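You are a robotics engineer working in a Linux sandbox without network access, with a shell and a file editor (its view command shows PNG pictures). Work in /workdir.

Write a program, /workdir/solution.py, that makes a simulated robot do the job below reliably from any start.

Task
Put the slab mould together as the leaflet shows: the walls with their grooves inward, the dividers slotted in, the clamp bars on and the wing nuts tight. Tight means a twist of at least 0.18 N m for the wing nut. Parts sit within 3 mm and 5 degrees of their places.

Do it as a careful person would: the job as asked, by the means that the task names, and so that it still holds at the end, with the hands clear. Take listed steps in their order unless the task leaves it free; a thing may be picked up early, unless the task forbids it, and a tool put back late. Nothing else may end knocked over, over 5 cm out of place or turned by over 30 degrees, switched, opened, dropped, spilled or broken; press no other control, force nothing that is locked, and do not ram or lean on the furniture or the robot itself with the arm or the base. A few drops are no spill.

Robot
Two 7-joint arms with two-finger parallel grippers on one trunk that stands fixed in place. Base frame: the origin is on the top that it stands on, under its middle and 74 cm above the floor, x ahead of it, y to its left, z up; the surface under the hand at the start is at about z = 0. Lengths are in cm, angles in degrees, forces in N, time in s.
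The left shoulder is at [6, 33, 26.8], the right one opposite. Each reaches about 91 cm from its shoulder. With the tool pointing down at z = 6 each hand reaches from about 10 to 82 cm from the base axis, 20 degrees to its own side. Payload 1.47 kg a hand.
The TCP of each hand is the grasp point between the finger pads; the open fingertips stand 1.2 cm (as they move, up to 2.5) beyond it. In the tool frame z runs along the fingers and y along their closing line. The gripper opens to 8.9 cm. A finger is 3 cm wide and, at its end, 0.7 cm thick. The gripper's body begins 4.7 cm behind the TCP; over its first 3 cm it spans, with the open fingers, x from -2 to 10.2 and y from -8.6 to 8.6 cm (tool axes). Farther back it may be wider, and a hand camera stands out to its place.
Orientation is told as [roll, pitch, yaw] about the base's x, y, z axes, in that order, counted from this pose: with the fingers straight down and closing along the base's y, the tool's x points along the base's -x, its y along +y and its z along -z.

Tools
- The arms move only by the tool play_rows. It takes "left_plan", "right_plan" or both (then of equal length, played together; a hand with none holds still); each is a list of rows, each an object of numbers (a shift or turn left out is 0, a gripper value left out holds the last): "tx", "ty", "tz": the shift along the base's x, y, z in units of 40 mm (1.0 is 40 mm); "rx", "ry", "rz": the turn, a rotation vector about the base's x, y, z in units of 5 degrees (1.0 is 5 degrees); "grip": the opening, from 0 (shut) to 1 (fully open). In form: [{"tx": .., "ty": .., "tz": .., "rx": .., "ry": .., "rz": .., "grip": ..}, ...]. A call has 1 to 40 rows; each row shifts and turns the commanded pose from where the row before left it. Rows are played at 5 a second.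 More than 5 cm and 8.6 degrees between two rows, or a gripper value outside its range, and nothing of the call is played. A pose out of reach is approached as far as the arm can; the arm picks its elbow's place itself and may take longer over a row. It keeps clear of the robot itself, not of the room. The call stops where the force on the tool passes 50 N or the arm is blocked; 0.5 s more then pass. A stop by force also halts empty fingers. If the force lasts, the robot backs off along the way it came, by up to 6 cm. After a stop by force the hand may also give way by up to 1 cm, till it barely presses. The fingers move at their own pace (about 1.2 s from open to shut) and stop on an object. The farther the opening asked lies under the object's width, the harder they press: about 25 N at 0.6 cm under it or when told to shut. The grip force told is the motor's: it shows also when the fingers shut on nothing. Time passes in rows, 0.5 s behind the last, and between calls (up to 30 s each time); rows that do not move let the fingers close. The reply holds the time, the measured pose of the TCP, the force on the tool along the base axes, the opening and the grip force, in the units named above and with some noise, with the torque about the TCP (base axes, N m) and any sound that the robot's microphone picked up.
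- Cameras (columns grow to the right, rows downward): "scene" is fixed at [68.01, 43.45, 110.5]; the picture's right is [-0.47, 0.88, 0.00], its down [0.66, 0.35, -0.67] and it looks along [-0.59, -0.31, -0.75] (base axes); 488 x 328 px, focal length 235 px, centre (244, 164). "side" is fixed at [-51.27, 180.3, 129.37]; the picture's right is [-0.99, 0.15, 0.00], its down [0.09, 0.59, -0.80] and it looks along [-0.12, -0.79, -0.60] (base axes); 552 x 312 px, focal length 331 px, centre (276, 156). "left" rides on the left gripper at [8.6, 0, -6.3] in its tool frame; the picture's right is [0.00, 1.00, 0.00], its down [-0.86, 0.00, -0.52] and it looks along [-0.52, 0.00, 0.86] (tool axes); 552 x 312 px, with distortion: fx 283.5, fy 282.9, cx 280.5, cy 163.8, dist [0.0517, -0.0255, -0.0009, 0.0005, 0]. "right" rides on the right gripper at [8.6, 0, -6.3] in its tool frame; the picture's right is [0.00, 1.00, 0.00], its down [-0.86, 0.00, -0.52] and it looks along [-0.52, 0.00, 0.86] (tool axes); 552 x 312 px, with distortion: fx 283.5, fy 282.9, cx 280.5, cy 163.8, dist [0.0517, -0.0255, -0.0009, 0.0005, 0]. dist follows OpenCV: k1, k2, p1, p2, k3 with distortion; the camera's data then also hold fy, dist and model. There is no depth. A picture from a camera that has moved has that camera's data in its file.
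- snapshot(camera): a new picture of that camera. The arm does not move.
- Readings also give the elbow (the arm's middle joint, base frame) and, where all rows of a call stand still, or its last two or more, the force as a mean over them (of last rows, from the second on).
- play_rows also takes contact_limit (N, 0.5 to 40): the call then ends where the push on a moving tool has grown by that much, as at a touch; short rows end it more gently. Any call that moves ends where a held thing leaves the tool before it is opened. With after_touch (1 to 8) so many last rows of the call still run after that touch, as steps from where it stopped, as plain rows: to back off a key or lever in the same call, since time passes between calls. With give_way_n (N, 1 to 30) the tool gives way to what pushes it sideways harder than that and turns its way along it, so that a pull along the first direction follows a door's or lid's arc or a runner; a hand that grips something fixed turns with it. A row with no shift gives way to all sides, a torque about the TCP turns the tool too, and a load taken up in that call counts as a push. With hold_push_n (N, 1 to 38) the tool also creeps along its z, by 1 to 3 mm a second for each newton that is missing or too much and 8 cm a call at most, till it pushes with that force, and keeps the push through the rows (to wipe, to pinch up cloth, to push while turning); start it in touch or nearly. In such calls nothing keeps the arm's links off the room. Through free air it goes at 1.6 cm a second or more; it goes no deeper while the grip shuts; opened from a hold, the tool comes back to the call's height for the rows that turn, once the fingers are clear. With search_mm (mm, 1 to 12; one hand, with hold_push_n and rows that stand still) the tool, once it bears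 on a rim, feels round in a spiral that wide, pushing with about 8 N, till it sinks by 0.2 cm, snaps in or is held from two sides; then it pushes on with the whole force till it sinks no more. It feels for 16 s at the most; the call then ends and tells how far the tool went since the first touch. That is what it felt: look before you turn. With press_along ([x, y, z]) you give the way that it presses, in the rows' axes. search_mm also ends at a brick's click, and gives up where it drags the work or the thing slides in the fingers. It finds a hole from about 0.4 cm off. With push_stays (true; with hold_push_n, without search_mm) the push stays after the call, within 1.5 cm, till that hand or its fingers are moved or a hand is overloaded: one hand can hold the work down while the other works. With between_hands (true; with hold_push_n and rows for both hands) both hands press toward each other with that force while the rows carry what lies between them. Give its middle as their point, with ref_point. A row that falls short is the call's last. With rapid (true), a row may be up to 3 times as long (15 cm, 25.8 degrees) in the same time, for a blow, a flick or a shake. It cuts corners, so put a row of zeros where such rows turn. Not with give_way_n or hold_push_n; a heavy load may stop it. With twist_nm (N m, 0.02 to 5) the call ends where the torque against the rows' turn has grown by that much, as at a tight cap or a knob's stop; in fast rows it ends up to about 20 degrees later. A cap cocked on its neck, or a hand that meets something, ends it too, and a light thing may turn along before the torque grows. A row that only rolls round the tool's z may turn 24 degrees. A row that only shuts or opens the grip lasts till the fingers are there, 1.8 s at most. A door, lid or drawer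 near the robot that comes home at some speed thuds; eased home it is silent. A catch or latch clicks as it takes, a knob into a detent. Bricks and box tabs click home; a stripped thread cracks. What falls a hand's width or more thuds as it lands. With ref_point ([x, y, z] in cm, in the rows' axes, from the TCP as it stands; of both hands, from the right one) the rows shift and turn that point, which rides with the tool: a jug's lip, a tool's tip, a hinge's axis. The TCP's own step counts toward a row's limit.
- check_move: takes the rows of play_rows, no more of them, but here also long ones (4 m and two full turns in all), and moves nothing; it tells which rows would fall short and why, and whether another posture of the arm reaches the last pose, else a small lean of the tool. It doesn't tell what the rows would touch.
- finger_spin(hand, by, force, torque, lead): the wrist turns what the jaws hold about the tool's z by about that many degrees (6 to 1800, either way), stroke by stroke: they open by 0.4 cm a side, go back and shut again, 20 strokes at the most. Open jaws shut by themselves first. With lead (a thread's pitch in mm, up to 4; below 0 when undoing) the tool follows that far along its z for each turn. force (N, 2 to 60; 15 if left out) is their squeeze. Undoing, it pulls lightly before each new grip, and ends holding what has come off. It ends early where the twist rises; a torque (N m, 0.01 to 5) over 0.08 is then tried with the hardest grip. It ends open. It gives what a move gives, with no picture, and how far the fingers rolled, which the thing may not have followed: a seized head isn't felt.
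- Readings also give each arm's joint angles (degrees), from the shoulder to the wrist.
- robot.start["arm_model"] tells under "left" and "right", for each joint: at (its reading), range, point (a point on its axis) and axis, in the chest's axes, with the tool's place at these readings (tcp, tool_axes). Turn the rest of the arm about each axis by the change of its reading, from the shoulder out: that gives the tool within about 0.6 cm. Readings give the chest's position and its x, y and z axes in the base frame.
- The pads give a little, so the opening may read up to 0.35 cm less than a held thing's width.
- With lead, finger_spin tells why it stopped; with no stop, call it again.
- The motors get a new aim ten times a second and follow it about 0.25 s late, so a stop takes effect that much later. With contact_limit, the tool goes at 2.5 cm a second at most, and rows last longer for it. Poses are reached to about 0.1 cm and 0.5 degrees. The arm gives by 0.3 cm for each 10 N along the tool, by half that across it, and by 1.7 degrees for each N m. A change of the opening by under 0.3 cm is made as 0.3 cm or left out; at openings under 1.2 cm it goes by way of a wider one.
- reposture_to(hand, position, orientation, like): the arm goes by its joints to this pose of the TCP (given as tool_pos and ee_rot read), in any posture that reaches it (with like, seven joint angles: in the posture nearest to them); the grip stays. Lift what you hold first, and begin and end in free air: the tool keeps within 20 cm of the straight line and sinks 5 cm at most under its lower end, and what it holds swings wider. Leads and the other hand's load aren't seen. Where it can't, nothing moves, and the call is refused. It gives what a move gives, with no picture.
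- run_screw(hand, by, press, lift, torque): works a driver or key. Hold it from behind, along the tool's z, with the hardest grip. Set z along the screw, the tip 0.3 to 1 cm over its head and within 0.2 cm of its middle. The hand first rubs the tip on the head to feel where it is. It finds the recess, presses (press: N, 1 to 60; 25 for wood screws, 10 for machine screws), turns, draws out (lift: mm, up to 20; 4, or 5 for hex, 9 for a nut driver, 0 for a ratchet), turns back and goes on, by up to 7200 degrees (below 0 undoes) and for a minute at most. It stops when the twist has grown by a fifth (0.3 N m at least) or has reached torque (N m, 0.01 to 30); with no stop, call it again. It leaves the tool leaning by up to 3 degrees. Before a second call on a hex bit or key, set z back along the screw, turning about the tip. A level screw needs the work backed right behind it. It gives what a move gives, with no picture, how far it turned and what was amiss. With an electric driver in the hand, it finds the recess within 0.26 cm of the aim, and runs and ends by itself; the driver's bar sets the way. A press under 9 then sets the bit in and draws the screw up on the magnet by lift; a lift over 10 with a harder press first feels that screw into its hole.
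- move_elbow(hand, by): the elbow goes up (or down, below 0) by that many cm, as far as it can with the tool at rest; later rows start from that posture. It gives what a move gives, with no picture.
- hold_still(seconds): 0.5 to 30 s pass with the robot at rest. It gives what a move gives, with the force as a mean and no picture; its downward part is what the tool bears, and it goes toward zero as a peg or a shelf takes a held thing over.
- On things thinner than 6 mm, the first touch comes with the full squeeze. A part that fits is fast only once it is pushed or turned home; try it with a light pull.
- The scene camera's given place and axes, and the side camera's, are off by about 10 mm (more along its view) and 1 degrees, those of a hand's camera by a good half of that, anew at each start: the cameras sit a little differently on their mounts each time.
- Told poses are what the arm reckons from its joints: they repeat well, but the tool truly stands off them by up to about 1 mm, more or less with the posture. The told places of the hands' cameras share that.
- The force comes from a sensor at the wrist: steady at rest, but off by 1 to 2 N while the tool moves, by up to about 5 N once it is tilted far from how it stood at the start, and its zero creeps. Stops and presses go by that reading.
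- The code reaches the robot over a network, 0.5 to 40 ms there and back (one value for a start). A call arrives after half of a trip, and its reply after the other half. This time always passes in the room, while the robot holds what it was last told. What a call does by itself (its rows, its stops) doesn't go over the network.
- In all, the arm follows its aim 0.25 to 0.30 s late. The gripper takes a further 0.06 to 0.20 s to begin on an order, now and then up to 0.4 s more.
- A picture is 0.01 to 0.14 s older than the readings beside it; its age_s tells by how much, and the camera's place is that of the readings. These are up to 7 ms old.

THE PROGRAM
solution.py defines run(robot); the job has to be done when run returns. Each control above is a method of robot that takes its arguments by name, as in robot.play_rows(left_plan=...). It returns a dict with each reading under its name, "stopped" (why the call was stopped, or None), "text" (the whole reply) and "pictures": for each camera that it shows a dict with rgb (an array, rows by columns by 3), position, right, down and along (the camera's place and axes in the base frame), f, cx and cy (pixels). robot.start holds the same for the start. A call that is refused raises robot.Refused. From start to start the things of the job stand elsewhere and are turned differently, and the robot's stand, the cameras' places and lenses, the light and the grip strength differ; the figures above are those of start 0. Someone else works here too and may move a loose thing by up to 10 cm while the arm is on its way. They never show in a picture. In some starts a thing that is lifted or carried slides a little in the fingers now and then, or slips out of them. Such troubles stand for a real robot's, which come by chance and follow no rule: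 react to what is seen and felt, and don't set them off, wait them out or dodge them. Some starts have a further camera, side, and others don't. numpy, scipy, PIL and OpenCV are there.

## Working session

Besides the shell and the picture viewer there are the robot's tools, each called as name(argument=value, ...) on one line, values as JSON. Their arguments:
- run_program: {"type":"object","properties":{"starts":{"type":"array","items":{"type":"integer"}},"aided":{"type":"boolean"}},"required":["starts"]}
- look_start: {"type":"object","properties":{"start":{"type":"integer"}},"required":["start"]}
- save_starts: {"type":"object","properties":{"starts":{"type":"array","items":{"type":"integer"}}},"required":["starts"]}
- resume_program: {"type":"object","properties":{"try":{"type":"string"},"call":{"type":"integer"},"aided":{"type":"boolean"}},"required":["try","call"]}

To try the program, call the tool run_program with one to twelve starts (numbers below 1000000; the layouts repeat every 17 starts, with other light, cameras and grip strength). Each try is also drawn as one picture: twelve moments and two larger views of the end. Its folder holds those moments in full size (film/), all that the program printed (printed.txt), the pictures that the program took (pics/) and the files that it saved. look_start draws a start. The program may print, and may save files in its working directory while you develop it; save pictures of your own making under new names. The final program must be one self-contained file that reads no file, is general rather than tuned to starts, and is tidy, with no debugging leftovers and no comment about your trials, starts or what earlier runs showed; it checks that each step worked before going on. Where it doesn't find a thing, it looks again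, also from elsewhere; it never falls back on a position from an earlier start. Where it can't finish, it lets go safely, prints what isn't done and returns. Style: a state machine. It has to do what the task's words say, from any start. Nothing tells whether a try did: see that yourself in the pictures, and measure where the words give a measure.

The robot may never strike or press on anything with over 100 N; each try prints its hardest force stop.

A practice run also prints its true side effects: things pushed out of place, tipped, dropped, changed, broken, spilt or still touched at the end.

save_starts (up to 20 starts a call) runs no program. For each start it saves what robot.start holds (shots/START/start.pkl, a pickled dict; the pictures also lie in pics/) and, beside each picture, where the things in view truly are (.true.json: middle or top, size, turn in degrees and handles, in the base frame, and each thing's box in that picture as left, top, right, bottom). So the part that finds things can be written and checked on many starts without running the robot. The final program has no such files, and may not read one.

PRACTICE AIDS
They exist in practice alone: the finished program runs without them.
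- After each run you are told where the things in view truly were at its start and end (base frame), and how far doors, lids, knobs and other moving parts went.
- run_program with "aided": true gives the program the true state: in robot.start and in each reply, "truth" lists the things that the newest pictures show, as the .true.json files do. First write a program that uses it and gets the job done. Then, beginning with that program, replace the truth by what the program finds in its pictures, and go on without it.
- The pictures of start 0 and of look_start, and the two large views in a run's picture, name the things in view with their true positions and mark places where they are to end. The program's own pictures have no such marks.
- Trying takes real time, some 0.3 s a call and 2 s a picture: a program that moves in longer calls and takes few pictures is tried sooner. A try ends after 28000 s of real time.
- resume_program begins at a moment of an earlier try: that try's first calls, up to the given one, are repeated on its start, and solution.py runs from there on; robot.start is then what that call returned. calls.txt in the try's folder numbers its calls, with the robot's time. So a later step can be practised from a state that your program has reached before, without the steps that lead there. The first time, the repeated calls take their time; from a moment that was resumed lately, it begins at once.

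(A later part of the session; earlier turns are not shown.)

```bash
cd /workdir; cat src/ga_grips.py; cat src/f_nuts.py
```

```text
# ---------------------------------------------------------------- grips

class Grip:
    """A way to hold a part: the tool's pose in the part's frame, the width held and the opening before.

    A low grip needs the fingertips just above what the part lies on.
    """

    def __init__(self, pose, width, opening, cost, low=False, symmetry=Pose()):
        self.pose, self.width, self.opening, self.cost, self.low = pose, width, opening, cost, low
        self.symmetry = symmetry

    def mirrored(self, symmetry):
        return Grip(symmetry @ self.pose, self.width, self.opening, self.cost, self.low, symmetry)

    @property
    def askew(self):
        """Whether the pads meet the part at a slant."""
        return np.abs(self.pose.R[:, 1]).max() < 0.99

    def fits(self, width):
        return max(self.width - 0.4, 0.15) < width < self.width + 0.35

    def leaves_room_for(self, other):
        """Whether a second hand can hold the part at the same time, and come and go."""
        if self.pose.R[:, 2] @ other.pose.R[:, 2] < -0.75:
            return False
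        ours, theirs = (joined(gripper_boxes(grip.opening).placed(grip.pose.backed(back)) for back in (0, 4))
                        for grip in (self, other))
        return ours.distance(theirs) > 0.45


def side_grips(kind, quarters, offsets, leans):
    """Grips from the long sides of a part, off its middle toward the camera, with the tool's pitch and roll."""
    grips = []
    for quarter, yaw, offset, (pitch, roll) in itertools.product(quarters, (0, 180), offsets, leans):
        width, height = (kind.height, kind.width) if quarter % 180 else (kind.width, kind.height)
        R = tool_axes(yaw, pitch, roll)
        slope, corner = abs(R[2, 1]), 1.5 * abs(R[2, 0])
        bite = min(1.6, 0.42 * height) + slope * width / 2 if roll else height - min(0.2, height / 4)
        depth = min(2.7, bite - corner)
        if depth > 0.15 * height:
            held = min(depth, height)
            opening = width + (1.0 + slope * held if roll else 1.5)
            tip = (height / 2 - depth) * Z - offset * direction(yaw) + (held / 2 - depth) * R[1, 2] / R[2, 2] * Y
            pose = Pose(kind.middle, spin(quarter * X)) @ Pose(tip, R).backed(finger_reach(width))
            cost = abs(pitch) / 8 + (pitch < 0) + abs(roll) / (3 if width > height else 5) + abs(offset - offsets[0]) / 3
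            grips.append(Grip(pose, width, opening, cost, low=height < 1 or roll != 0))
    return grips


def nut_grips(nut, twists, pitches, offsets):
    """Grips from above on a nut as it lies; without a twist the fingers close on the ends of its wings.

    Leaning fingers take it with their low corners, and then hold the hub better than the wings.
    """
    corners, hub, grips = nut.pose(NUT_PIECES.reshape(-1, 3)), nut.pose(0.7 * Z), []
    for twist, pitch, offset in itertools.product(twists, pitches, offsets):
        yaw = nut.pose.yaw + 90 + twist
        across, R = (corners - hub) @ direction(yaw + 90), tool_axes(yaw, pitch)
        shift = (offset - np.clip(0.035 * pitch, -1.15, 1.15)) * direction(yaw)
        shift += (across.max() + across.min()) / 2 * direction(yaw + 90)
        tip = Pose(hub + shift, R).at_height(max(corners[:, 2].min(), -0.1) + 0.12 + 1.5 * abs(R[2, 0]))
        cost = abs(offset) / 2 + (pitch / 16) ** 2 * (1.5 if abs(wrap(twist, 180)) < 35 else 1)
        width = np.ptp(across)
        grips.append(Grip(nut.pose.inv() @ tip.backed(finger_reach(width)), width, width + 1.0, cost, low=True))
    return grips


def pushing_grips(thing, way):
    """Places for shut fingertips just behind a part, from which they can push it one way; they may lean for reach."""
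    corners, fingers, across, grips = thing.boxes.corners()[0], finger_boxes(0), np.cross(Z, way), []
    behind = thing.middle + (((corners - thing.middle) @ way).min() - 2.6) * way
    for aside, height, turn, lean in itertools.product((0, 1.5, -1.5), (0.2, 1.1, 2.2), range(0, 360, 90), (0, 20, 35)):
        tool = Pose(behind + aside * across, spin(lean * across) @ tool_axes(heading(way) + turn)).backed(finger_reach(0))
        tool = tool.raised(corners[:, 2].min() + height - fingers.placed(tool).corners()[..., 2].min())
        before, after = (fingers.placed(tool.moved(step * way)).distance(thing.boxes) for step in (0, 3))
        if before > 0.3 and after < -0.35 * thing.kind.size.min():
            grips.append(Grip(thing.pose.inv() @ tool, 0, 0, abs(aside) + height + lean / 20))
    return grips


SEATING_GRIPS = {kind: side_grips(kind, [0], offsets, [(pitch, 0) for pitch in (0, 12, -12, 24)]) for kind, offsets in (
    (LONG_WALL, (1.6, 4.0)), (SHORT_WALL, (1.5, 4.0)), (TWO_SLOT, (1.5, 4.0)), (ONE_SLOT, (2.4, 4.5)), (BAR, (4.6, 7.0)))}
SEATING_GRIPS[NUT] = [Grip(Pose(1.3 * Z, TOOL_DOWN).backed(finger_reach(NUT.width)), NUT.width, 1.5, 0.0)]
RAIL_GRIPS = [Grip(Pose((0, side * RAIL_AT, PLATE_TOP + 0.2), tool_axes(yaw)).backed(finger_reach(RAIL_WIDTH)),
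                   RAIL_WIDTH, RAIL_WIDTH + 0.65, 0.0) for side in (1, -1) for yaw in (0, 180)]


def passing_grips(kind, leans):
    """Grips from all sides and all along a part, for a hand that only passes it on."""
    far, end = kind.length / 2 - 2.2, kind.length / 2 - 0.3
    return side_grips(kind, range(0, 360, 90), (3.5, far, 0, -3.5, -far, end, -end), leans)


# ---------------------------------------------------------------- planning

SLIDE = 4.0


class Hold:
    """One hand's share in moving a part. The hand that seats it has a place, and the turn that the part gets there."""

    def __init__(self, arm, grip, cost, place=None, turn=0):
        self.arm, self.grip, self.cost, self.place, self.turn = arm, grip, cost, place, turn

    def mirrored(self, symmetry):
        return Hold(self.arm, self.grip.mirrored(symmetry), self.cost, self.place, self.turn)


class Plan:
    """How a part gets to its place: the holds, and its poses where two hands meet.

    A plan with a spot only lays the part down again, with the tool at that pose; one with a push only shifts it.
    """

    def __init__(self, thing, holds, meetings=(), spot=None, push=None):
        self.thing, self.holds, self.meetings = thing, list(holds), list(meetings)
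        self.spot, self.push = spot, push
        self.misses = 0


def cheapest_first(holds):
    return sorted((hold for hold in holds if hold.cost < math.inf), key=lambda hold: hold.cost)


class Planner:
    """Chooses hands and grips."""

    def __init__(self, room):
        self.room = room
        self.failed_picks = []

    def pick_cost(self, arm, grip, thing):
        pose = thing.pose @ grip.pose
        if pose.R[2, 2] > -0.5:
            return math.inf
        failures = sum(np.linalg.norm(pose.p - other.p) < 1.2 and (pose.R * other.R).sum() > 2.9 for other in self.failed_picks)
        return grip.cost + 3 * failures + 6 * (1 + pose.R[2, 2]) + self.room.effort(arm, pose, grip.opening, thing)

    def picks(self, thing, grips):
        return cheapest_first(Hold(arm, grip, self.pick_cost(arm, grip, thing)) for arm in self.room.arms for grip in grips)

    def puts(self, places, thing=None):
        """All the holds with which a part can be seated in one of the places."""
        @functools.cache
        def effort(arm, grip, place, turn):
            opening, approach = (STROKE_OPENING, STROKE_LIFT) if place.kind is NUT else (grip.opening, 7)
            return self.room.effort(arm, self.room.mould.target(place, turn) @ grip.pose, opening, thing, approach)

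        return cheapest_first(
            Hold(arm, grip, grip.cost + max(effort(arm, grip, place, (turn + more) % 360) for more in place.sweep), place, turn)
            for arm in self.room.arms for place in places for grip in SEATING_GRIPS[place.kind] for turn in place.turns)

    def plan(self, places, things):
        """The simplest plan that brings one of the things to one of the places, or None."""
        puts = self.puts(places)
        direct = []
        for thing in things:
            thing.relabel()
            for pick in self.picks(thing, SEATING_GRIPS[thing.kind]):
                direct += [(pick.cost + put.cost - pick.grip.cost, Plan(thing, [put])) for put in puts
                           if put.arm is pick.arm and put.grip is pick.grip]
        if direct:
            return min(direct, key=lambda each: each[0])[1]
        ways = (self.pass_nut, self.set_aside) if places[0].kind is NUT else (self.pass_once, self.pass_twice)
        return next(filter(None, (way(thing, puts) for way in ways for thing in things)), None)

    def relay(self, thing, chains, tries=12):
        """A plan for the cheapest chain of holds whose hands can meet."""
        chains = (chain for chain in sorted(chains, key=lambda chain: sum(hold.cost for hold in chain))
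                  if all(giver.grip.leaves_room_for(taker.grip) for giver, taker in zip(chain, chain[1:])))
        meeting = functools.cache(lambda giver, taker: self.meeting(thing, giver, taker))
        for chain in itertools.islice(chains, tries):
            if all(meeting(*pair) for pair in zip(chain, chain[1:])):
                return Plan(thing, chain, [meeting(*pair) for pair in zip(chain, chain[1:])])
        return None

    @staticmethod
    def takers(puts):
        """For each hand and grip its best put, on every side of the part that is alike."""
        best = {(put.arm, put.grip): put for put in puts[::-1]}
        return [put.mirrored(symmetry) for put in best.values() for symmetry in put.place.kind.symmetries]

    def any_picks(self, thing):
        leans = list(itertools.product((0, 24, -24), (0, 12, -12, 20, -20, 28, -28)))
        return self.picks(thing, passing_grips(thing.kind, leans))[:16]

    def pass_once(self, thing, puts, picks=None):
        pairs = itertools.product(self.any_picks(thing) if picks is None else picks, self.takers(puts))
        return self.relay(thing, [(pick, put) for pick, put in pairs if pick.arm is not put.arm])

    def pass_twice(self, thing, puts, picks=None):
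        between = [Hold(arm, grip, grip.cost) for arm in self.room.arms for grip in passing_grips(thing.kind, [(0, 0)])]
        chains = []
        for pick in picks or self.any_picks(thing)[:6]:
            seconds = [hold for hold in between if hold.arm is not pick.arm and pick.grip.leaves_room_for(hold.grip)]
            chains += [(pick, second, put) for second in seconds for put in self.takers(puts)
                       if put.arm is pick.arm and put.grip.cost < 2]
        return self.relay(thing, chains, 24)

    def pass_nut(self, nut, puts):
        return self.pass_once(nut, puts, self.picks(nut, nut_grips(nut, (0, 180), (0, 12, -12), (0, 0.5, -0.5, 0.9, -0.9))))

    def set_aside(self, nut, _):
        """A plan that takes a nut however it can be had, and lays it down again."""
        grips = nut_grips(nut, range(0, 360, 15), (0, 14, -14, 23, -23, 30, -30, 38, -36, 46), (0, 0.5, -0.5))
        picks = self.picks(nut, grips)
        pose = self.laying_pose(picks[0].arm, nut) if picks else None
        return Plan(nut, picks[:1], spot=pose) if pose else None

    def laying_pose(self, layer, nut):
        """The pose in which a hand lays a nut where either hand can take it from all sides; None if there is none."""
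        options = []
        for spot in self.room.free_spots:
            poses = [Pose(spot + 0.1 * Z, tool_axes(yaw)).backed(finger_reach(0)) for yaw in range(0, 360, 30)]
            efforts = {arm: np.array([self.room.effort(arm, pose, 5.0, nut) for pose in poses]) for arm in self.room.arms}
            worst = sum(min(9, each.reshape(2, -1).min(0).max()) for each in efforts.values())
            options += [(worst + effort, pose) for effort, pose in zip(efforts[layer], poses) if effort < math.inf]
        return min(options, key=lambda each: each[0], default=(0, None))[1]

    def push_free(self, thing, blindly):
        """A plan that pushes a long part to where a hand can best get at it, or blindly just anywhere; or None."""
        start, options = thing.pose, []
        around = self.room.fixtures + joined(other.boxes for other in self.room.things if other is not thing)
        least = min(0, thing.boxes.distance(around)) - 0.4
        for turn, distance in itertools.product(() if thing.kind is NUT else range(0, 360, 90), (4, 7)):
            way = direction(start.yaw + turn)
            if min(thing.boxes.placed(Pose(step * way)).distance(around) for step in range(1, distance)) > least:
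                holds = [hold for hold in self.picks(thing, pushing_grips(thing, way)) if all(
                    self.room.effort(hold.arm, (start @ hold.grip.pose).moved(step * way), 0, thing) < math.inf
                    for step in (distance / 2, distance))]
                thing.pose = start.moved((distance - 1) * way)
                if holds:
                    cost = min((pick.cost for pick in self.any_picks(thing)), default=math.inf) + distance / 3
                    options.append((cost, Plan(thing, holds[:1], push=distance * way)))
                thing.pose = start
        cost, plan = min(options, key=lambda option: option[0], default=(0, None))
        return plan if blindly or cost < math.inf else None

    def best_slide(self):
        """The shift of the empty base that leaves the fewest places out of both hands' reach."""
        base, best = self.room.mould.base, (math.inf, None)
        start, around = base.pose, self.room.fixtures + joined(thing.boxes for thing in self.room.loose)
        for way in np.zeros(3), Y, -Y, X, -X:
            base.pose = start @ Pose(SLIDE * way)
            if best[0] > 0 and (not way.any() or base.boxes.distance(around) > 0.5):
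                count = sum(not self.puts([place]) for place in self.room.mould.places)
                best = min(best, (count, base.pose.p - start.p), key=lambda each: each[0])
        base.pose = start
        return best[1]

    def meeting(self, thing, giver, taker):
        """A pose of a part in which both hands can hold it, low and not over the mould; None if there is none."""
        first, second = giver.grip.pose, taker.grip.pose
        up = -unit(first.R[:, 2] + second.R[:, 2])
        side = unit(np.cross(up, first(-20 * Z) - second(-20 * Z)))
        upright = Pose((first.p + second.p) / 2, np.c_[np.cross(side, up), side, up]).inv()
        facing = heading(giver.arm.chain.shoulder - taker.arm.chain.shoulder)
        mould = self.room.mould.base.pose.p

        def awkwardness(option):
            x, y, z, swing = option
            over_mould = max(0, 21 - math.hypot(x - mould[0], y - mould[1]))
            return z / 8 + abs(swing) / 60 + over_mould / 4 + np.linalg.norm((x, y) - thing.middle[:2]) / 40

        @functools.cache
        def clear(arm):
            return self.room.obstacles(arm, [thing], other_arm=False)

        options = itertools.product((24, 32, 40), range(-28, 29, 8), (11, 17, 25), (0, 25, -25, 50, -50, 80, -80))
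        for x, y, z, swing in sorted(options, key=awkwardness):
            pose = flat(x, y, z, facing + swing) @ upright
            if thing.kind.boxes.placed(pose).distance(clear(giver.arm)) < 3:
                continue
            bodies = []
            for hold in (giver, taker):
                tool, hand = pose @ hold.grip.pose, gripper_boxes(hold.grip.opening)
                if any(self.room.gap(hold.arm, via, hand, clear(hold.arm), 17) < 2.5 for via in (tool, tool.backed(7))):
                    break
                bodies.append((hold.arm.chain.links(hold.arm.chain.solve(tool)), hand.placed(tool)))
            else:
                (links, hand), (other_links, other_hand) = bodies
                if min(links.distance(other_links + other_hand), hand.distance(other_links)) > 2:
                    return pose
        return None


# ---------------------------------------------------------------- finding wing nuts

def goldness(colours):
    red, green, blue = np.moveaxis(colours, -1, 0)
    return np.clip(((np.minimum(red, green) - blue) / (np.maximum(red, green) + 8) - 0.2) / 0.2, 0, 1)


def nearest_views(views, point, blockers, count):
    """The nearest views that show a point."""
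    showing = [view for view in views if view.within(view.project(point), 10)
               and not (blockers + view.robot_boxes).hide(point[None], view.pose.p)[0]]
    return sorted(showing, key=lambda view: np.linalg.norm(point - view.pose.p))[:count]


class NutSight:
    """The brass-coloured patches around a point in some views, to be compared with a wing nut's silhouette."""

    SIDE, PITCH = 40, 0.17

    def __init__(self, views, point, blockers):
        self.views = nearest_views(views, point, blockers, 6)
        grid = np.stack(np.meshgrid(*[np.arange(self.SIDE) - (self.SIDE - 1) / 2] * 2), -1)
        self.frames, gold, trust = [], [], []
        for view in self.views:
            distance = view.pose.local(point)[2]
            centre, scale = view.project(point), self.PITCH * view.focal[0] / distance
            pixels = centre + scale * grid
            self.frames.append((centre, scale))
            gold.append(sample(goldness(view.colours(0.4)), pixels))
            glare = cv2.dilate((view.rgb[..., :2].min(2) > 235) * np.float32(1), np.ones((3, 3)))
            clear = (0.3 * view.free_mask() + 0.7 * view.free_mask(blockers)) * (1 - glare)
            trust.append(sample(clear, pixels) * min(1, 25 / distance))
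        self.gold, self.trust = np.array(gold), np.array(trust)

    def silhouettes(self, pose):
        images = np.zeros((len(self.views), 3 * self.SIDE, 3 * self.SIDE), np.float32)
        corners = pose(NUT_PIECES)
        for image, view, (centre, scale) in zip(images, self.views, self.frames):
            for piece in ((view.project(corners) - centre) / scale + self.SIDE / 2) * 3 - 0.5:
                cv2.fillConvexPoly(image, cv2.convexHull((16 * piece).round().astype(np.int32)), 1.0, shift=4)
        return np.array([cv2.resize(image, None, fx=1 / 3, fy=1 / 3, interpolation=cv2.INTER_AREA) for image in images])

    def weighed(self, images, blur):
        return np.ravel([cv2.GaussianBlur(image, (0, 0), blur) for image in images * self.trust])

    def misfit(self, pose, blur):
        return self.weighed(self.silhouettes(pose) - self.gold, blur)

    def quality(self, pose):
        """Overlap of the silhouettes and the brass colour in and around them."""
        shapes = self.silhouettes(pose)
        near = np.array([cv2.dilate(shape, np.ones((9, 9))) for shape in shapes]) * self.trust
        return float((np.minimum(shapes, self.gold) * near).sum() / max((np.maximum(shapes, self.gold) * near).sum(), 1))

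    def without_rims(self, rates, pose, blur):
        """Takes out of the rates what a soft picture could mimic: it makes the brass look thinner."""
        rims = np.array([shape - cv2.erode(shape, None) for shape in self.silhouettes(pose)])
        for alone in np.eye(len(rims), dtype=np.float32):
            rim = self.weighed(rims * alone[:, None, None], blur)
            rates = rates - np.outer(rim, rim @ rates) / (rim @ rim + 1e-3)
        return rates

    def adjust(self, start, doubt, frame=None, blurs=(3, 2, 1.2, 0.8, 0.8, 0.8)):
        """The nut's pose that fits best near a start; the doubt holds 3 shifts and 3 turns in a frame."""
        probes, total = np.array([0.08] * 3 + [4.0] * 3), np.zeros(6)
        frame = frame or flat(*start(NUT.middle), start.yaw)

        def posed(step):
            return frame @ Pose(step[:3], spin(step[3:])) @ frame.inv() @ start

        for blur in blurs:
            misfit = self.misfit(posed(total), blur)
            rates = np.array([self.misfit(posed(total + probe), blur) - misfit for probe in np.diag(probes)]).T / probes
            if blur < 1:
                rates = self.without_rims(rates, posed(total), blur)
            stiffness = np.maximum(doubt, 1e-3) ** -2 / blur
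            total -= np.linalg.solve(rates.T @ rates + np.diag(stiffness), rates.T @ misfit + stiffness * total)
        return posed(total)

    def locate(self, point, height_doubt=1.0):
        """The nut near a point, however it lies, and how well it fits."""
        def resting(middle, yaw, tilt):
            return Pose(middle, spin(yaw * Z) @ spin(tilt * X)).backed(NUT.height / 2)

        point = self.adjust(resting(point, 0, 115), (1, 1, height_doubt, 0, 0, 0), blurs=(5, 4, 4))(NUT.middle)
        starts = [resting(point, yaw, tilt) for tilt in (115, 0) for yaw in range(0, 360, 20)]
        starts = sorted(starts, key=lambda pose: np.linalg.norm(self.misfit(pose, 1.5)))[:5]
        pose = max((self.adjust(start, (1, 1, height_doubt, 12, 12, 30)) for start in starts), key=self.quality)
        return self.quality(pose), Thing(NUT, pose)


def find_nuts(views, frame, halves, heights, scenery):
    """Wing nuts that are not yet among the scenery, the plainest first."""
    blockers = joined(thing.boxes for thing in scenery)
    peaks, found = [], []
    for height in heights:
        plan = TopView(views, goldness, frame.at_height(height), halves, 0.25, blockers.above(height))
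        blobs = cv2.GaussianBlur(plan.values, (0, 0), 3) - cv2.GaussianBlur(plan.values, (0, 0), 10)
        for _ in range(10):
            _, best, _, at = cv2.minMaxLoc(blobs)
            cv2.circle(blobs, at, 9, 0.0, -1)
            peaks.append((best, plan.place(*at)))

    def is_new(point):
        return all(np.linalg.norm(nut.middle - point) > 2.2 for nut in found + list(scenery) if nut.kind is NUT)

    for strength, point in sorted(peaks, key=lambda each: -each[0])[:12]:
        if strength > 0.12 and is_new(point):
            sight = NutSight(views, point, blockers)
            if len(sight.views) >= 2:
                quality, nut = sight.locate(point)
                log('   nut? %.2f q %.2f' % (strength, quality), point, nut.middle, len(sight.views))
                if quality > 0.55 and is_new(nut.middle) and blockers.distance(nut.boxes) > -0.5:
                    nut.views = sight.views
                    found.append(nut)
    return found
```

```bash
cd /workdir; cat src/d_parts.py src/fa_mould.py; cat src/f_strays.py
```

```text
# ---------------------------------------------------------------- the parts

PLATE_TOP = 2.0
FLOOR_TOP = 2.6
RIM = 7.0
STUD_TOP = 9.4
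THREAD_TOP = 8.8
THREAD_PITCH = 0.1
STUDS = [(x, y) for x in (9.0, -9.0) for y in (11.0, -11.0)]
RAIL_AT, RAIL_WIDTH = 9.845, 0.76
HOLDER_TOP = 0.8
GROOVE_DEPTH = 0.4
CELL = 2.87

# Mixes of red, green and blue in which a top face is brighter than what lies beside it.
WHITE_TINT = np.array([0.0, 0.3, 1.0])
WOOD_TINT = np.array([1.0, 0.0, -0.6])
BLUE_TINT = np.array([-1.2, 1.0, 0.7])
RED_TINT = np.array([1.0, -1.0, 0.0])


def sides_of(corners):
    return zip(corners, corners[1:] + corners[:1])


def rectangle(x0, x1, y0, y1):
    return [(x0, y0), (x1, y0), (x1, y1), (x0, y1)]


class Outline:
    """Points along the edges of faces that are level in a frame.

    Each face is (corners anticlockwise, z, depth of its flank, tint, radius of its edges).
    The gaps are points at which a groove or a slot breaks the faces.
    """

    def __init__(self, faces, frame=Pose(), gaps=()):
        samples = []
        for corners, z, *looks in faces:
            for start, end in sides_of(corners):
                start, end = frame(np.r_[start, z]), frame(np.r_[end, z])
                length, along = np.linalg.norm(end - start), unit(end - start)
                count = max(1, round(length / (0.06 if length < 1.5 else 0.15 if length < 3 else 0.25)))
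                for at in (np.arange(count) + 0.5) * length / count:
                    samples.append((start + at * along, along, min(at, length - at), *looks))
        self.points, self.along, self.inset, self.depth, self.tint, self.radius = map(np.array, zip(*samples))
        self.normal = frame.R[:, 2]
        self.gaps = frame(np.reshape(gaps, (-1, 3)))
        self.outward = np.cross(self.along, self.normal)

    def seen_from(self, eye):
        """Where the rounded edges show to an eye."""
        rays = eye - self.points
        angle = np.minimum(np.arctan2(rays @ self.normal, -(rays * self.outward).sum(1)), 1.15)[:, None]
        return self.points - self.radius[:, None] * ((1 - np.sin(angle)) * self.outward
                                                     + (1 - np.cos(angle)) * self.normal)


def prism(loops, thickness, tint, frame, gaps=(), radius=0.07):
    """Outlines of the four long sides of a flat shape, whose loops lie in a frame's middle plane."""
    half, outlines = max(y for _, y in loops[0]), []
    for _ in range(2):
        outlines.append(Outline([(loop, thickness / 2, thickness, tint, radius) for loop in loops], frame,
                                [(x, y, thickness / 2) for x, y in gaps]))
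        runs = [rectangle(end[0], start[0], -thickness / 2, thickness / 2)
                for start, end in sides_of(loops[0]) if start[1] == end[1] == half]
        outlines.append(Outline([(run, half, 2 * half, tint, radius) for run in runs], frame @ Pose(R=spin(-90 * X)),
                                [(x, share * thickness, half) for x, y in gaps if y > 0 for share in (-0.2, 0.2)]))
        loops = [[(x, -y) for x, y in loop[::-1]] for loop in loops]
        gaps = [(x, -y) for x, y in gaps]
        frame = frame @ Pose(R=spin(180 * X))
    return outlines


def notched(length, width, thickness, notches, depth, tint, frame):
    """Outlines of a block with notches, given as (place, width), in its +y side."""
    top = width / 2
    corners = [(-length / 2, top), (-length / 2, -top), (length / 2, -top), (length / 2, top)]
    for place, gap in sorted(notches, reverse=True):
        high, low = place + gap / 2, place - gap / 2
        corners += [(high, top), (high, top - depth), (low, top - depth), (low, top)]
    gaps = [(place, top - share * depth) for place, _ in notches for share in (0.4, 0.6)]
    return prism([corners], thickness, tint, frame, gaps)


class Kind:
    """The shape of a part: x along its length, z up, the origin in the middle of its foot."""

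    def __init__(self, name, size, outlines, half_turns=(), boxes=None, grooves=()):
        self.name, self.outlines, self.grooves = name, outlines, grooves
        self.size = np.array(size, float)
        self.length, self.width, self.height = size
        self.middle = self.height / 2 * Z
        self.boxes = boxes or Boxes(self.middle, np.eye(3), self.size / 2)
        self.symmetries = [Pose()] + [Pose().turned(180 * axis, self.middle) for axis in half_turns]


def wall(name, length, grooves):
    """A wall whose grooves face its +y."""
    outlines = notched(length, 1.2, 5.0, grooves, GROOVE_DEPTH, WOOD_TINT, Pose(2.5 * Z))
    return Kind(name, (length, 1.2, 5.0), outlines, [Y],
                grooves=[(place, 0.6 - GROOVE_DEPTH, 0) for place, _ in grooves])


def divider(name, length, slots, slots_face):
    frame = Pose(2.2 * Z, spin(90 * slots_face * X))
    outlines = notched(length, 4.4, 0.4, [(place, 0.52) for place in slots], 2.2, BLUE_TINT, frame)
    return Kind(name, (length, 0.4, 4.4), outlines, [Z])


def clamp_bar():
    holes = [[(x + 0.39 * math.cos(a), -0.39 * math.sin(a)) for a in np.arange(12) * math.pi / 6] for x in (-11, 11)]
    shape = rectangle(-12.2, 12.2, -1.1, 1.1)
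    return Kind("clamp bar", (24.4, 2.2, 1.2), prism([shape] + holes, 1.2, RED_TINT, Pose(0.6 * Z)), [X, Y, Z])


def wing_nut():
    boxes = Boxes.spanning((-0.8, 0.8, -0.75, 0.75, 0, 1.1), (-1.77, 1.77, -0.18, 0.18, 0.5, 2.1))
    return Kind("wing nut", (3.54, 0.37, 2.1), [], [Z], boxes)


def nut_pieces():
    """Corners of a wing nut's hub and of its two wings."""
    wing = [(0.75, 0.3), (1.2, 0.3), (1.72, 0.62), (1.76, 1.85), (1.5, 2.1), (1.0, 2.1), (0.85, 1.9), (0.6, 1.1)]
    hub = [radius * direction(angle) + z * Z for radius, z in ((0.87, 0), (0.6, 1.1)) for angle in range(0, 360, 45)]
    return np.array([hub] + [[(side * x, y, z) for x, z in wing for y in (0.16, -0.16)] for side in (1, -1)])


def mould_base():
    ledges = [(-7.475, 7.475, y - RAIL_WIDTH / 2, y + RAIL_WIDTH / 2) for y in (-RAIL_AT, RAIL_AT)]
    ledges += [(x - 0.44, x + 0.44, y - 0.98, y + 0.98) for x in (-11.315, 11.315) for y in (-8.8, 8.8)]
    levels = [((-12.165, 12.165, -12.36, 12.36), 0.0, PLATE_TOP, WOOD_TINT, 0.15),
              ((-8.345, 8.345, -8.145, 8.145), PLATE_TOP, FLOOR_TOP, WHITE_TINT, 0.07)]
    levels += [(ledge, PLATE_TOP, PLATE_TOP + 0.8, WOOD_TINT, 0.07) for ledge in ledges]
    spans = [span + (low, high) for span, low, high, _, _ in levels]
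    spans += [(x - 0.3, x + 0.3, y - 0.3, y + 0.3, PLATE_TOP, STUD_TOP) for x, y in STUDS]
    faces = [(rectangle(*span), high, high - low, tint, radius) for span, low, high, tint, radius in levels]
    return Kind("base", (24.4, 24.8, PLATE_TOP), [Outline(faces)], [Z], Boxes.spanning(*spans))


BASE = mould_base()
LONG_WALL = wall("long wall", 21.6, [(-9.0, 1.32), (-CELL, 0.52), (CELL, 0.52), (9.0, 1.32)])
SHORT_WALL = wall("short wall", 17.08, [(0.0, 0.52)])
TWO_SLOT = divider("two-slot divider", 17.48, [-CELL, CELL], 1)
ONE_SLOT = divider("one-slot divider", 17.08, [0.0], -1)
BAR = clamp_bar()
NUT = wing_nut()
NUT_PIECES = nut_pieces()


class Thing:
    """A part, where it is, and the views in which it was found there."""

    def __init__(self, kind, pose):
        self.kind, self.pose = kind, pose
        self.views = []

    def relabel(self, axes=np.diag(Z)):
        """Of the poses that look the same, takes the one nearest to given axes, or else the most upright one."""
        poses = [self.pose @ symmetry for symmetry in self.kind.symmetries]
        self.pose = max(poses, key=lambda pose: round((pose.R * axes).sum(), 3))

    @property
    def stance(self):
        """The level frame in the part's middle."""
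        return flat(*self.middle, self.pose.yaw)

    @property
    def boxes(self):
        return self.kind.boxes.placed(self.pose)

    @property
    def middle(self):
        return self.pose(self.kind.middle)

    def outline(self, eye=None):
        """The outline of the side that faces up, and toward an eye if there is one."""
        facing = Z if eye is None else Z + unit(eye - self.middle)
        return max(self.kind.outlines, key=lambda outline: facing @ self.pose.R @ outline.normal)


# ---------------------------------------------------------------- the mould

STROKE_OPENING, STROKE_LIFT = 4.4, 4.0


class Place:
    """Where a part belongs on the base. From the entry height down to its home, it has only a fine play.

    The rests are spots (x, y, z, turn) of the mould on which the part can stand level for a moment, the best first.
    """

    def __init__(self, kind, pose, entry, rests):
        self.kind, self.pose, self.entry, self.rests = kind, pose, entry, rests
        self.home = THREAD_TOP if kind is NUT else pose.p[2]
        self.turns = range(0, 360, 30) if kind is NUT else (0,) if kind.grooves else (0, 180)
        self.sweep = range(0, -211, -30) if kind is NUT else (0,)
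        self.thing = None


def leaflet_steps():
    """The places of the parts, step by step as the leaflet shows them."""
    sides, bar_top = (1, -1), RIM + BAR.height
    return [[Place(LONG_WALL, flat(0, 8.8 * side, PLATE_TOP, 90 + 90 * side), PLATE_TOP + 0.8,
                   [(0, y * side, FLOOR_TOP, 0) for y in (5, 0, 7)]) for side in sides],
            [Place(SHORT_WALL, flat(9.0 * side, 0, PLATE_TOP, 90 * side), RIM,
                   [(0.8 * side, 0, FLOOR_TOP, turn) for turn in (45, -45, 90, -90)]) for side in sides],
            [Place(TWO_SLOT, flat(0, 0, FLOOR_TOP), RIM,
                   [(x, y, RIM, 0) for x in (0, 4, -4) for y in (8.9, -8.9)] + [(0, 0, FLOOR_TOP, turn) for turn in (45, -45)])],
            [Place(ONE_SLOT, flat(CELL * side, 0, FLOOR_TOP, 90), RIM,
                   [(x * side, y, RIM, 0) for x in (5.7, 0, -5.7) for y in (4.4, -4.4)]) for side in sides],
            [Place(BAR, flat(9.0 * side, 0, RIM, 90), STUD_TOP, [(x * side, 0, RIM, 0) for x in (5.75, 0, -5.75)])
             for side in sides],
            [Place(NUT, flat(x, y, bar_top), STUD_TOP, [(x, y - 3 * np.sign(y), bar_top, 0)]) for x, y in STUDS]]


class Mould:
    """The base and the parts that have been put on it. Each wing nut is tried for tightness twice, crosswise."""

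    def __init__(self, pose):
        self.base = Thing(BASE, pose)
        self.level = 0.0
        self.steps = leaflet_steps()
        self.untried = [self.steps[-1][corner] for corner in (0, 3, 1, 2)] * 2

    @property
    def places(self):
        return [place for step in self.steps for place in step]

    @property
    def things(self):
        return [self.base] + [place.thing for place in self.places if place.thing]

    def open_places(self):
        """The empty places of the first step that isn't done."""
        return next(filter(None, ([place for place in step if not place.thing] for step in self.steps)), [])

    def target(self, place, turn=0):
        """The pose for a part, lined up with the grooves that take its ends."""
        pose = self.base.pose @ place.pose.turned(turn * Z)
        grooves = [thing.pose(groove) for thing in self.things for groove in thing.kind.grooves]
        ends = pose(np.outer((-0.5, 0.5), place.kind.length * X))
        near = [groove for end in ends for groove in grooves if np.linalg.norm((groove - end)[:2]) < 0.5]
        if len(near) != 2:
            return pose
        return flat(*np.mean(near, 0)[:2], pose.p[2], heading(near[1] - near[0]))

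    def move_to(self, pose):
        """Notes that the base stands at another pose, with all that is on it."""
        motion = pose @ self.base.pose.inv()
        for thing in self.things:
            thing.pose = motion @ thing.pose

    def measure(self, views, scenery, doubt=1.0):
        """Fits the mould as the leaflet shows it to new views, and then each part; returns the parts that don't show."""
        base = self.base.pose.at_height(self.level)
        places = [place for place in self.places if place.thing and place.kind.outlines]
        ideal = [Thing(BASE, base)] + [Thing(place.kind, base @ place.pose) for place in places]
        whole = Group(ideal, (doubt, doubt, 0.08, 0.07, 0.07, 3 * doubt))
        fit(views, [whole], [thing for thing in scenery if thing.kind is NUT or thing not in self.things], choosy=True)
        log('  mould q %.2f n %d' % (whole.quality, whole.seen.sum()), whole.total, whole.spread)
        if whole.quality < 0.5:
            raise MouldMoved("the mould is not where it was")
        self.move_to(flat(*ideal[0].pose.p, ideal[0].pose.yaw))
        singles = [Group([place.thing], (0.05, 0.05, 0, 0, 0, 0.2)) for place in places]
        if singles:
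            fit(views, singles, scenery, reaches=(2, 1.5), choosy=True)
        log('   singles', [(g.things[0].kind.name[:5], round(g.quality, 2), int(g.seen.sum()), g.total[[0, 1, 5]].round(3).tolist()) for g in singles])
        return [group.things[0] for group in singles if group.seen.sum() > 40 and group.quality < 0.4]

    def contains(self, place, thing):
        """Whether a part sits in a place; a wing nut need only be on its stud."""
        target = self.target(place)
        if thing.kind is NUT:
            return thing.pose.R[2, 2] > 0.9 and np.all(np.abs(thing.pose.p - target.p) < (0.35, 0.35, 1.0))
        gaps = [(thing.pose @ symmetry).gap(target) for symmetry in thing.kind.symmetries]
        return any(np.linalg.norm(shift) < 0.25 and np.linalg.norm(turn) < 3 for shift, turn in gaps)


# ---------------------------------------------------------------- finding parts that have fallen or been moved

def anneal(score, start, spread, rounds=12, count=300):
    """The best pose near a start by a narrowing random search; the spread holds 3 shifts and 3 turns."""
    chance = np.random.default_rng(0)
    mean, root = np.zeros(6), np.diag(np.array(spread, float))
    for _ in range(rounds):
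        steps = mean + chance.standard_normal((count, 6)) @ root.T
        steps[0] = mean
        turns = Rotation.from_rotvec(steps[:, 3:], degrees=True).as_matrix()
        scores = score(start(steps[:, :3]), start.R @ turns)
        elite = steps[np.argsort(-scores)[:count // 10]]
        root = np.linalg.cholesky(0.7 * np.cov(elite.T) + 0.3 * root @ root.T + 1e-8 * np.eye(6))
        mean = elite.mean(0)
    return scores.max(), start @ Pose(mean[:3], spin(mean[3:]))


def face_scorer(views, kind, width, depth, blur):
    """Scores poses of a part's middle by how much its upper face, so wide, outshines what lies around it."""
    feature, inset = tinted(kind.outlines[0].tint[0]), min(2 * blur, width / 2)
    images = [cv2.GaussianBlur(feature(view.colours()), (0, 0), 6 * blur) for view in views]
    masks = [view.free_mask() for view in views]
    edge = [(x, side * width / 2, 0, side) for x in np.linspace(-0.45, 0.45, 9) * kind.length for side in (1, -1)]
    edge += [(side * kind.length / 2, y * width, side, 0) for y in (-0.25, 0, 0.25) for side in (1, -1)]
    edge, outward = (np.c_[half, np.zeros(len(edge))] for half in np.hsplit(np.array(edge), 2))
    probes = np.r_[edge - inset * outward, edge + 2 * blur * outward] + depth / 2 * Z

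    def score(centres, axes):
        points = centres[:, None] + probes @ axes.transpose(0, 2, 1)
        total = weight = 0.0
        for view, image, mask in zip(views, images, masks):
            pixels = view.project(points)
            inside, outside = np.hsplit(sample(image, pixels), 2)
            free = np.minimum(*np.hsplit(sample(mask, pixels), 2))
            total, weight = total + free * np.tanh((inside - outside) / 0.3), weight + free
        return (total / (weight + 1)).mean(1)
    return score


ANYHOW = (1.0, 1.0, 1.0, 15.0, 6.0, 4.0)


def fit_anyhow(views, kind, pose, scenery):
    """The fit of a part that may lie in any way, from a pose near it."""
    thing = Thing(kind, pose)
    fit(views, [Group([thing], ANYHOW, pose.backed(-kind.height / 2))], scenery)
    thing = right_way_round(views, thing, [kind], [X, Y, Z], scenery)
    group = Group([thing], ANYHOW, thing.pose.backed(-kind.height / 2))
    fit(views, [group], scenery, reaches=FINE)
    return group


def find_stray(views, kind, point, radius, scenery, fixtures, targets):
    """A list of one part that is not yet among the scenery, however it lies near a point or sits in a target; or none."""
    blockers = joined(thing.boxes for thing in scenery) + BENCH
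    feature, trials = tinted(kind.outlines[0].tint[0]), []
    plans = [TopView(views, feature, flat(*point[:2], height), (radius + 12,) * 2, 0.2) for height in np.arange(1, 13, 1.6)]
    seats = [target.backed(-kind.height / 2) for target in targets]
    for quarter, width, depth in ((0, kind.width, kind.height), (90, kind.height, kind.width)):
        seeds = [seed for plan in plans
                 for seed in plan.search(strip_pattern(kind.length, 0.85 * width), np.arange(0, 180, 3), 4)]
        seeds = [pose.backed(depth / 2) for _, pose in sorted(seeds, key=lambda seed: -seed[0])]
        seeds = [pose for pose in seeds if all(np.linalg.norm((pose.p - thing.middle)[:2]) > 1 for thing in scenery[1:])]
        rough, fine = (face_scorer(views, kind, width, depth, blur) for blur in (0.4, 0.2))
        seeds = [anneal(rough, seed, (1.0, 0.6, 1.0, 20 if width > 2 else 3, 7, 3), 7, 200)[1] for seed in seeds[:10]]
        for seed in seeds + ([] if quarter else seats):
            score, pose = anneal(fine, seed, (0.3, 0.2, 0.3, 8 if width > 2 else 3, 2, 1), 6, 150)
            trials.append((score, (pose @ Pose(R=spin(quarter * X))).backed(kind.height / 2)))
    fits = [(score, fit_anyhow(views, kind, pose, scenery)) for score, pose in sorted(trials, key=lambda trial: -trial[0])[:6]]
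    score, best = max(fits, key=lambda each: each[1].quality)
    if 0.45 < best.quality < 0.9:  # only some edges agree, so the part may lie rolled about one of them
        pose, edges = best.things[0].pose, best.things[0].boxes.corners()[0, :4]
        fits += [(score, fit_anyhow(views, kind, pose.turned(roll * pose.R[:, 0], edge), scenery))
                 for edge in edges for roll in (14, -14)]
    found = []
    for score, group in fits:
        thing = group.things[0]
        seated = any(np.all(np.abs(seat.local(thing.middle)) < (1.0, 0.6, 5.0)) for seat in seats)
        overlap = 1.1 if min(group.quality, group.ends_quality) > 0.7 else 0.35  # it may have pushed its neighbour
        resting = blockers.distance(thing.boxes) > -overlap and (blockers + fixtures).distance(thing.boxes) < 1.3
        log('   stray %.2f q %.2f %.2f gap %.2f' % (score, group.quality, group.ends_quality, blockers.distance(thing.boxes)), seated, resting, thing.middle, thing.pose.R[2], group.spread)
        placed = seated or resting and group.spread[:3].max() < 0.4
        if group.found and placed and notch_evidence(views, thing, scenery) > 0.07:
            thing.views = views
            found.append((score + group.quality, thing))
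    return [thing for _, thing in sorted(found, key=lambda each: -each[0])[:1]]


# ---------------------------------------------------------------- following a part whose pose is nearly known

def refit(thing, views, doubt, frame, scenery=()):
    """Moves a part to where the views show it, by the doubt in a frame; tells whether they do.

    The end of a long part has several edges, so other places along its length are tried too; they must fit clearly better.
    """
    others = [other for other in scenery if other is not thing]
    if thing.kind is NUT:
        sight = NutSight(views, thing.middle, joined(other.boxes for other in others))
        if not sight.views:
            return False
        pose = sight.adjust(thing.pose, doubt, frame)
        found = sight.quality(pose) > 0.5
        log('   refit nut q %.2f' % sight.quality(pose), len(sight.views), thing.pose.gap(pose))
    else:
        count, trials = min(4, int(10 * doubt[0])), []
        for shift in 0.2 * np.arange(-count, count + 1):
            group = Group([Thing(thing.kind, thing.pose @ Pose(shift * X))], doubt, frame)
            fit(views, [group], others, reaches=COARSE[bool(shift):])
            trials.append((group.quality + group.ends_quality - 0.25 * bool(shift), group))
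        group = max(trials, key=lambda trial: trial[0])[1]
        pose, found = group.things[0].pose, group.found
        log('   refit q %.2f %.2f' % (group.quality, group.ends_quality), group.seen, thing.pose.local(pose.p), group.total, group.spread)
    if found:
        thing.pose = pose
    return found


def relocate(thing, view, scenery):
    """Takes a close view of a resting part into account; tells whether the part is still there."""
    if thing.kind is NUT:
        sight = NutSight([view] + thing.views, thing.middle, joined(t.boxes for t in scenery if t is not thing))
        if len(sight.views) > 1:
            before, thing.pose = thing.pose, sight.locate(thing.middle, 0.3)[1].pose
            thing.relabel(before.R)
    return refit(thing, [view], (1, 1, 0.03, 0, 0, 3), thing.stance, scenery)
```

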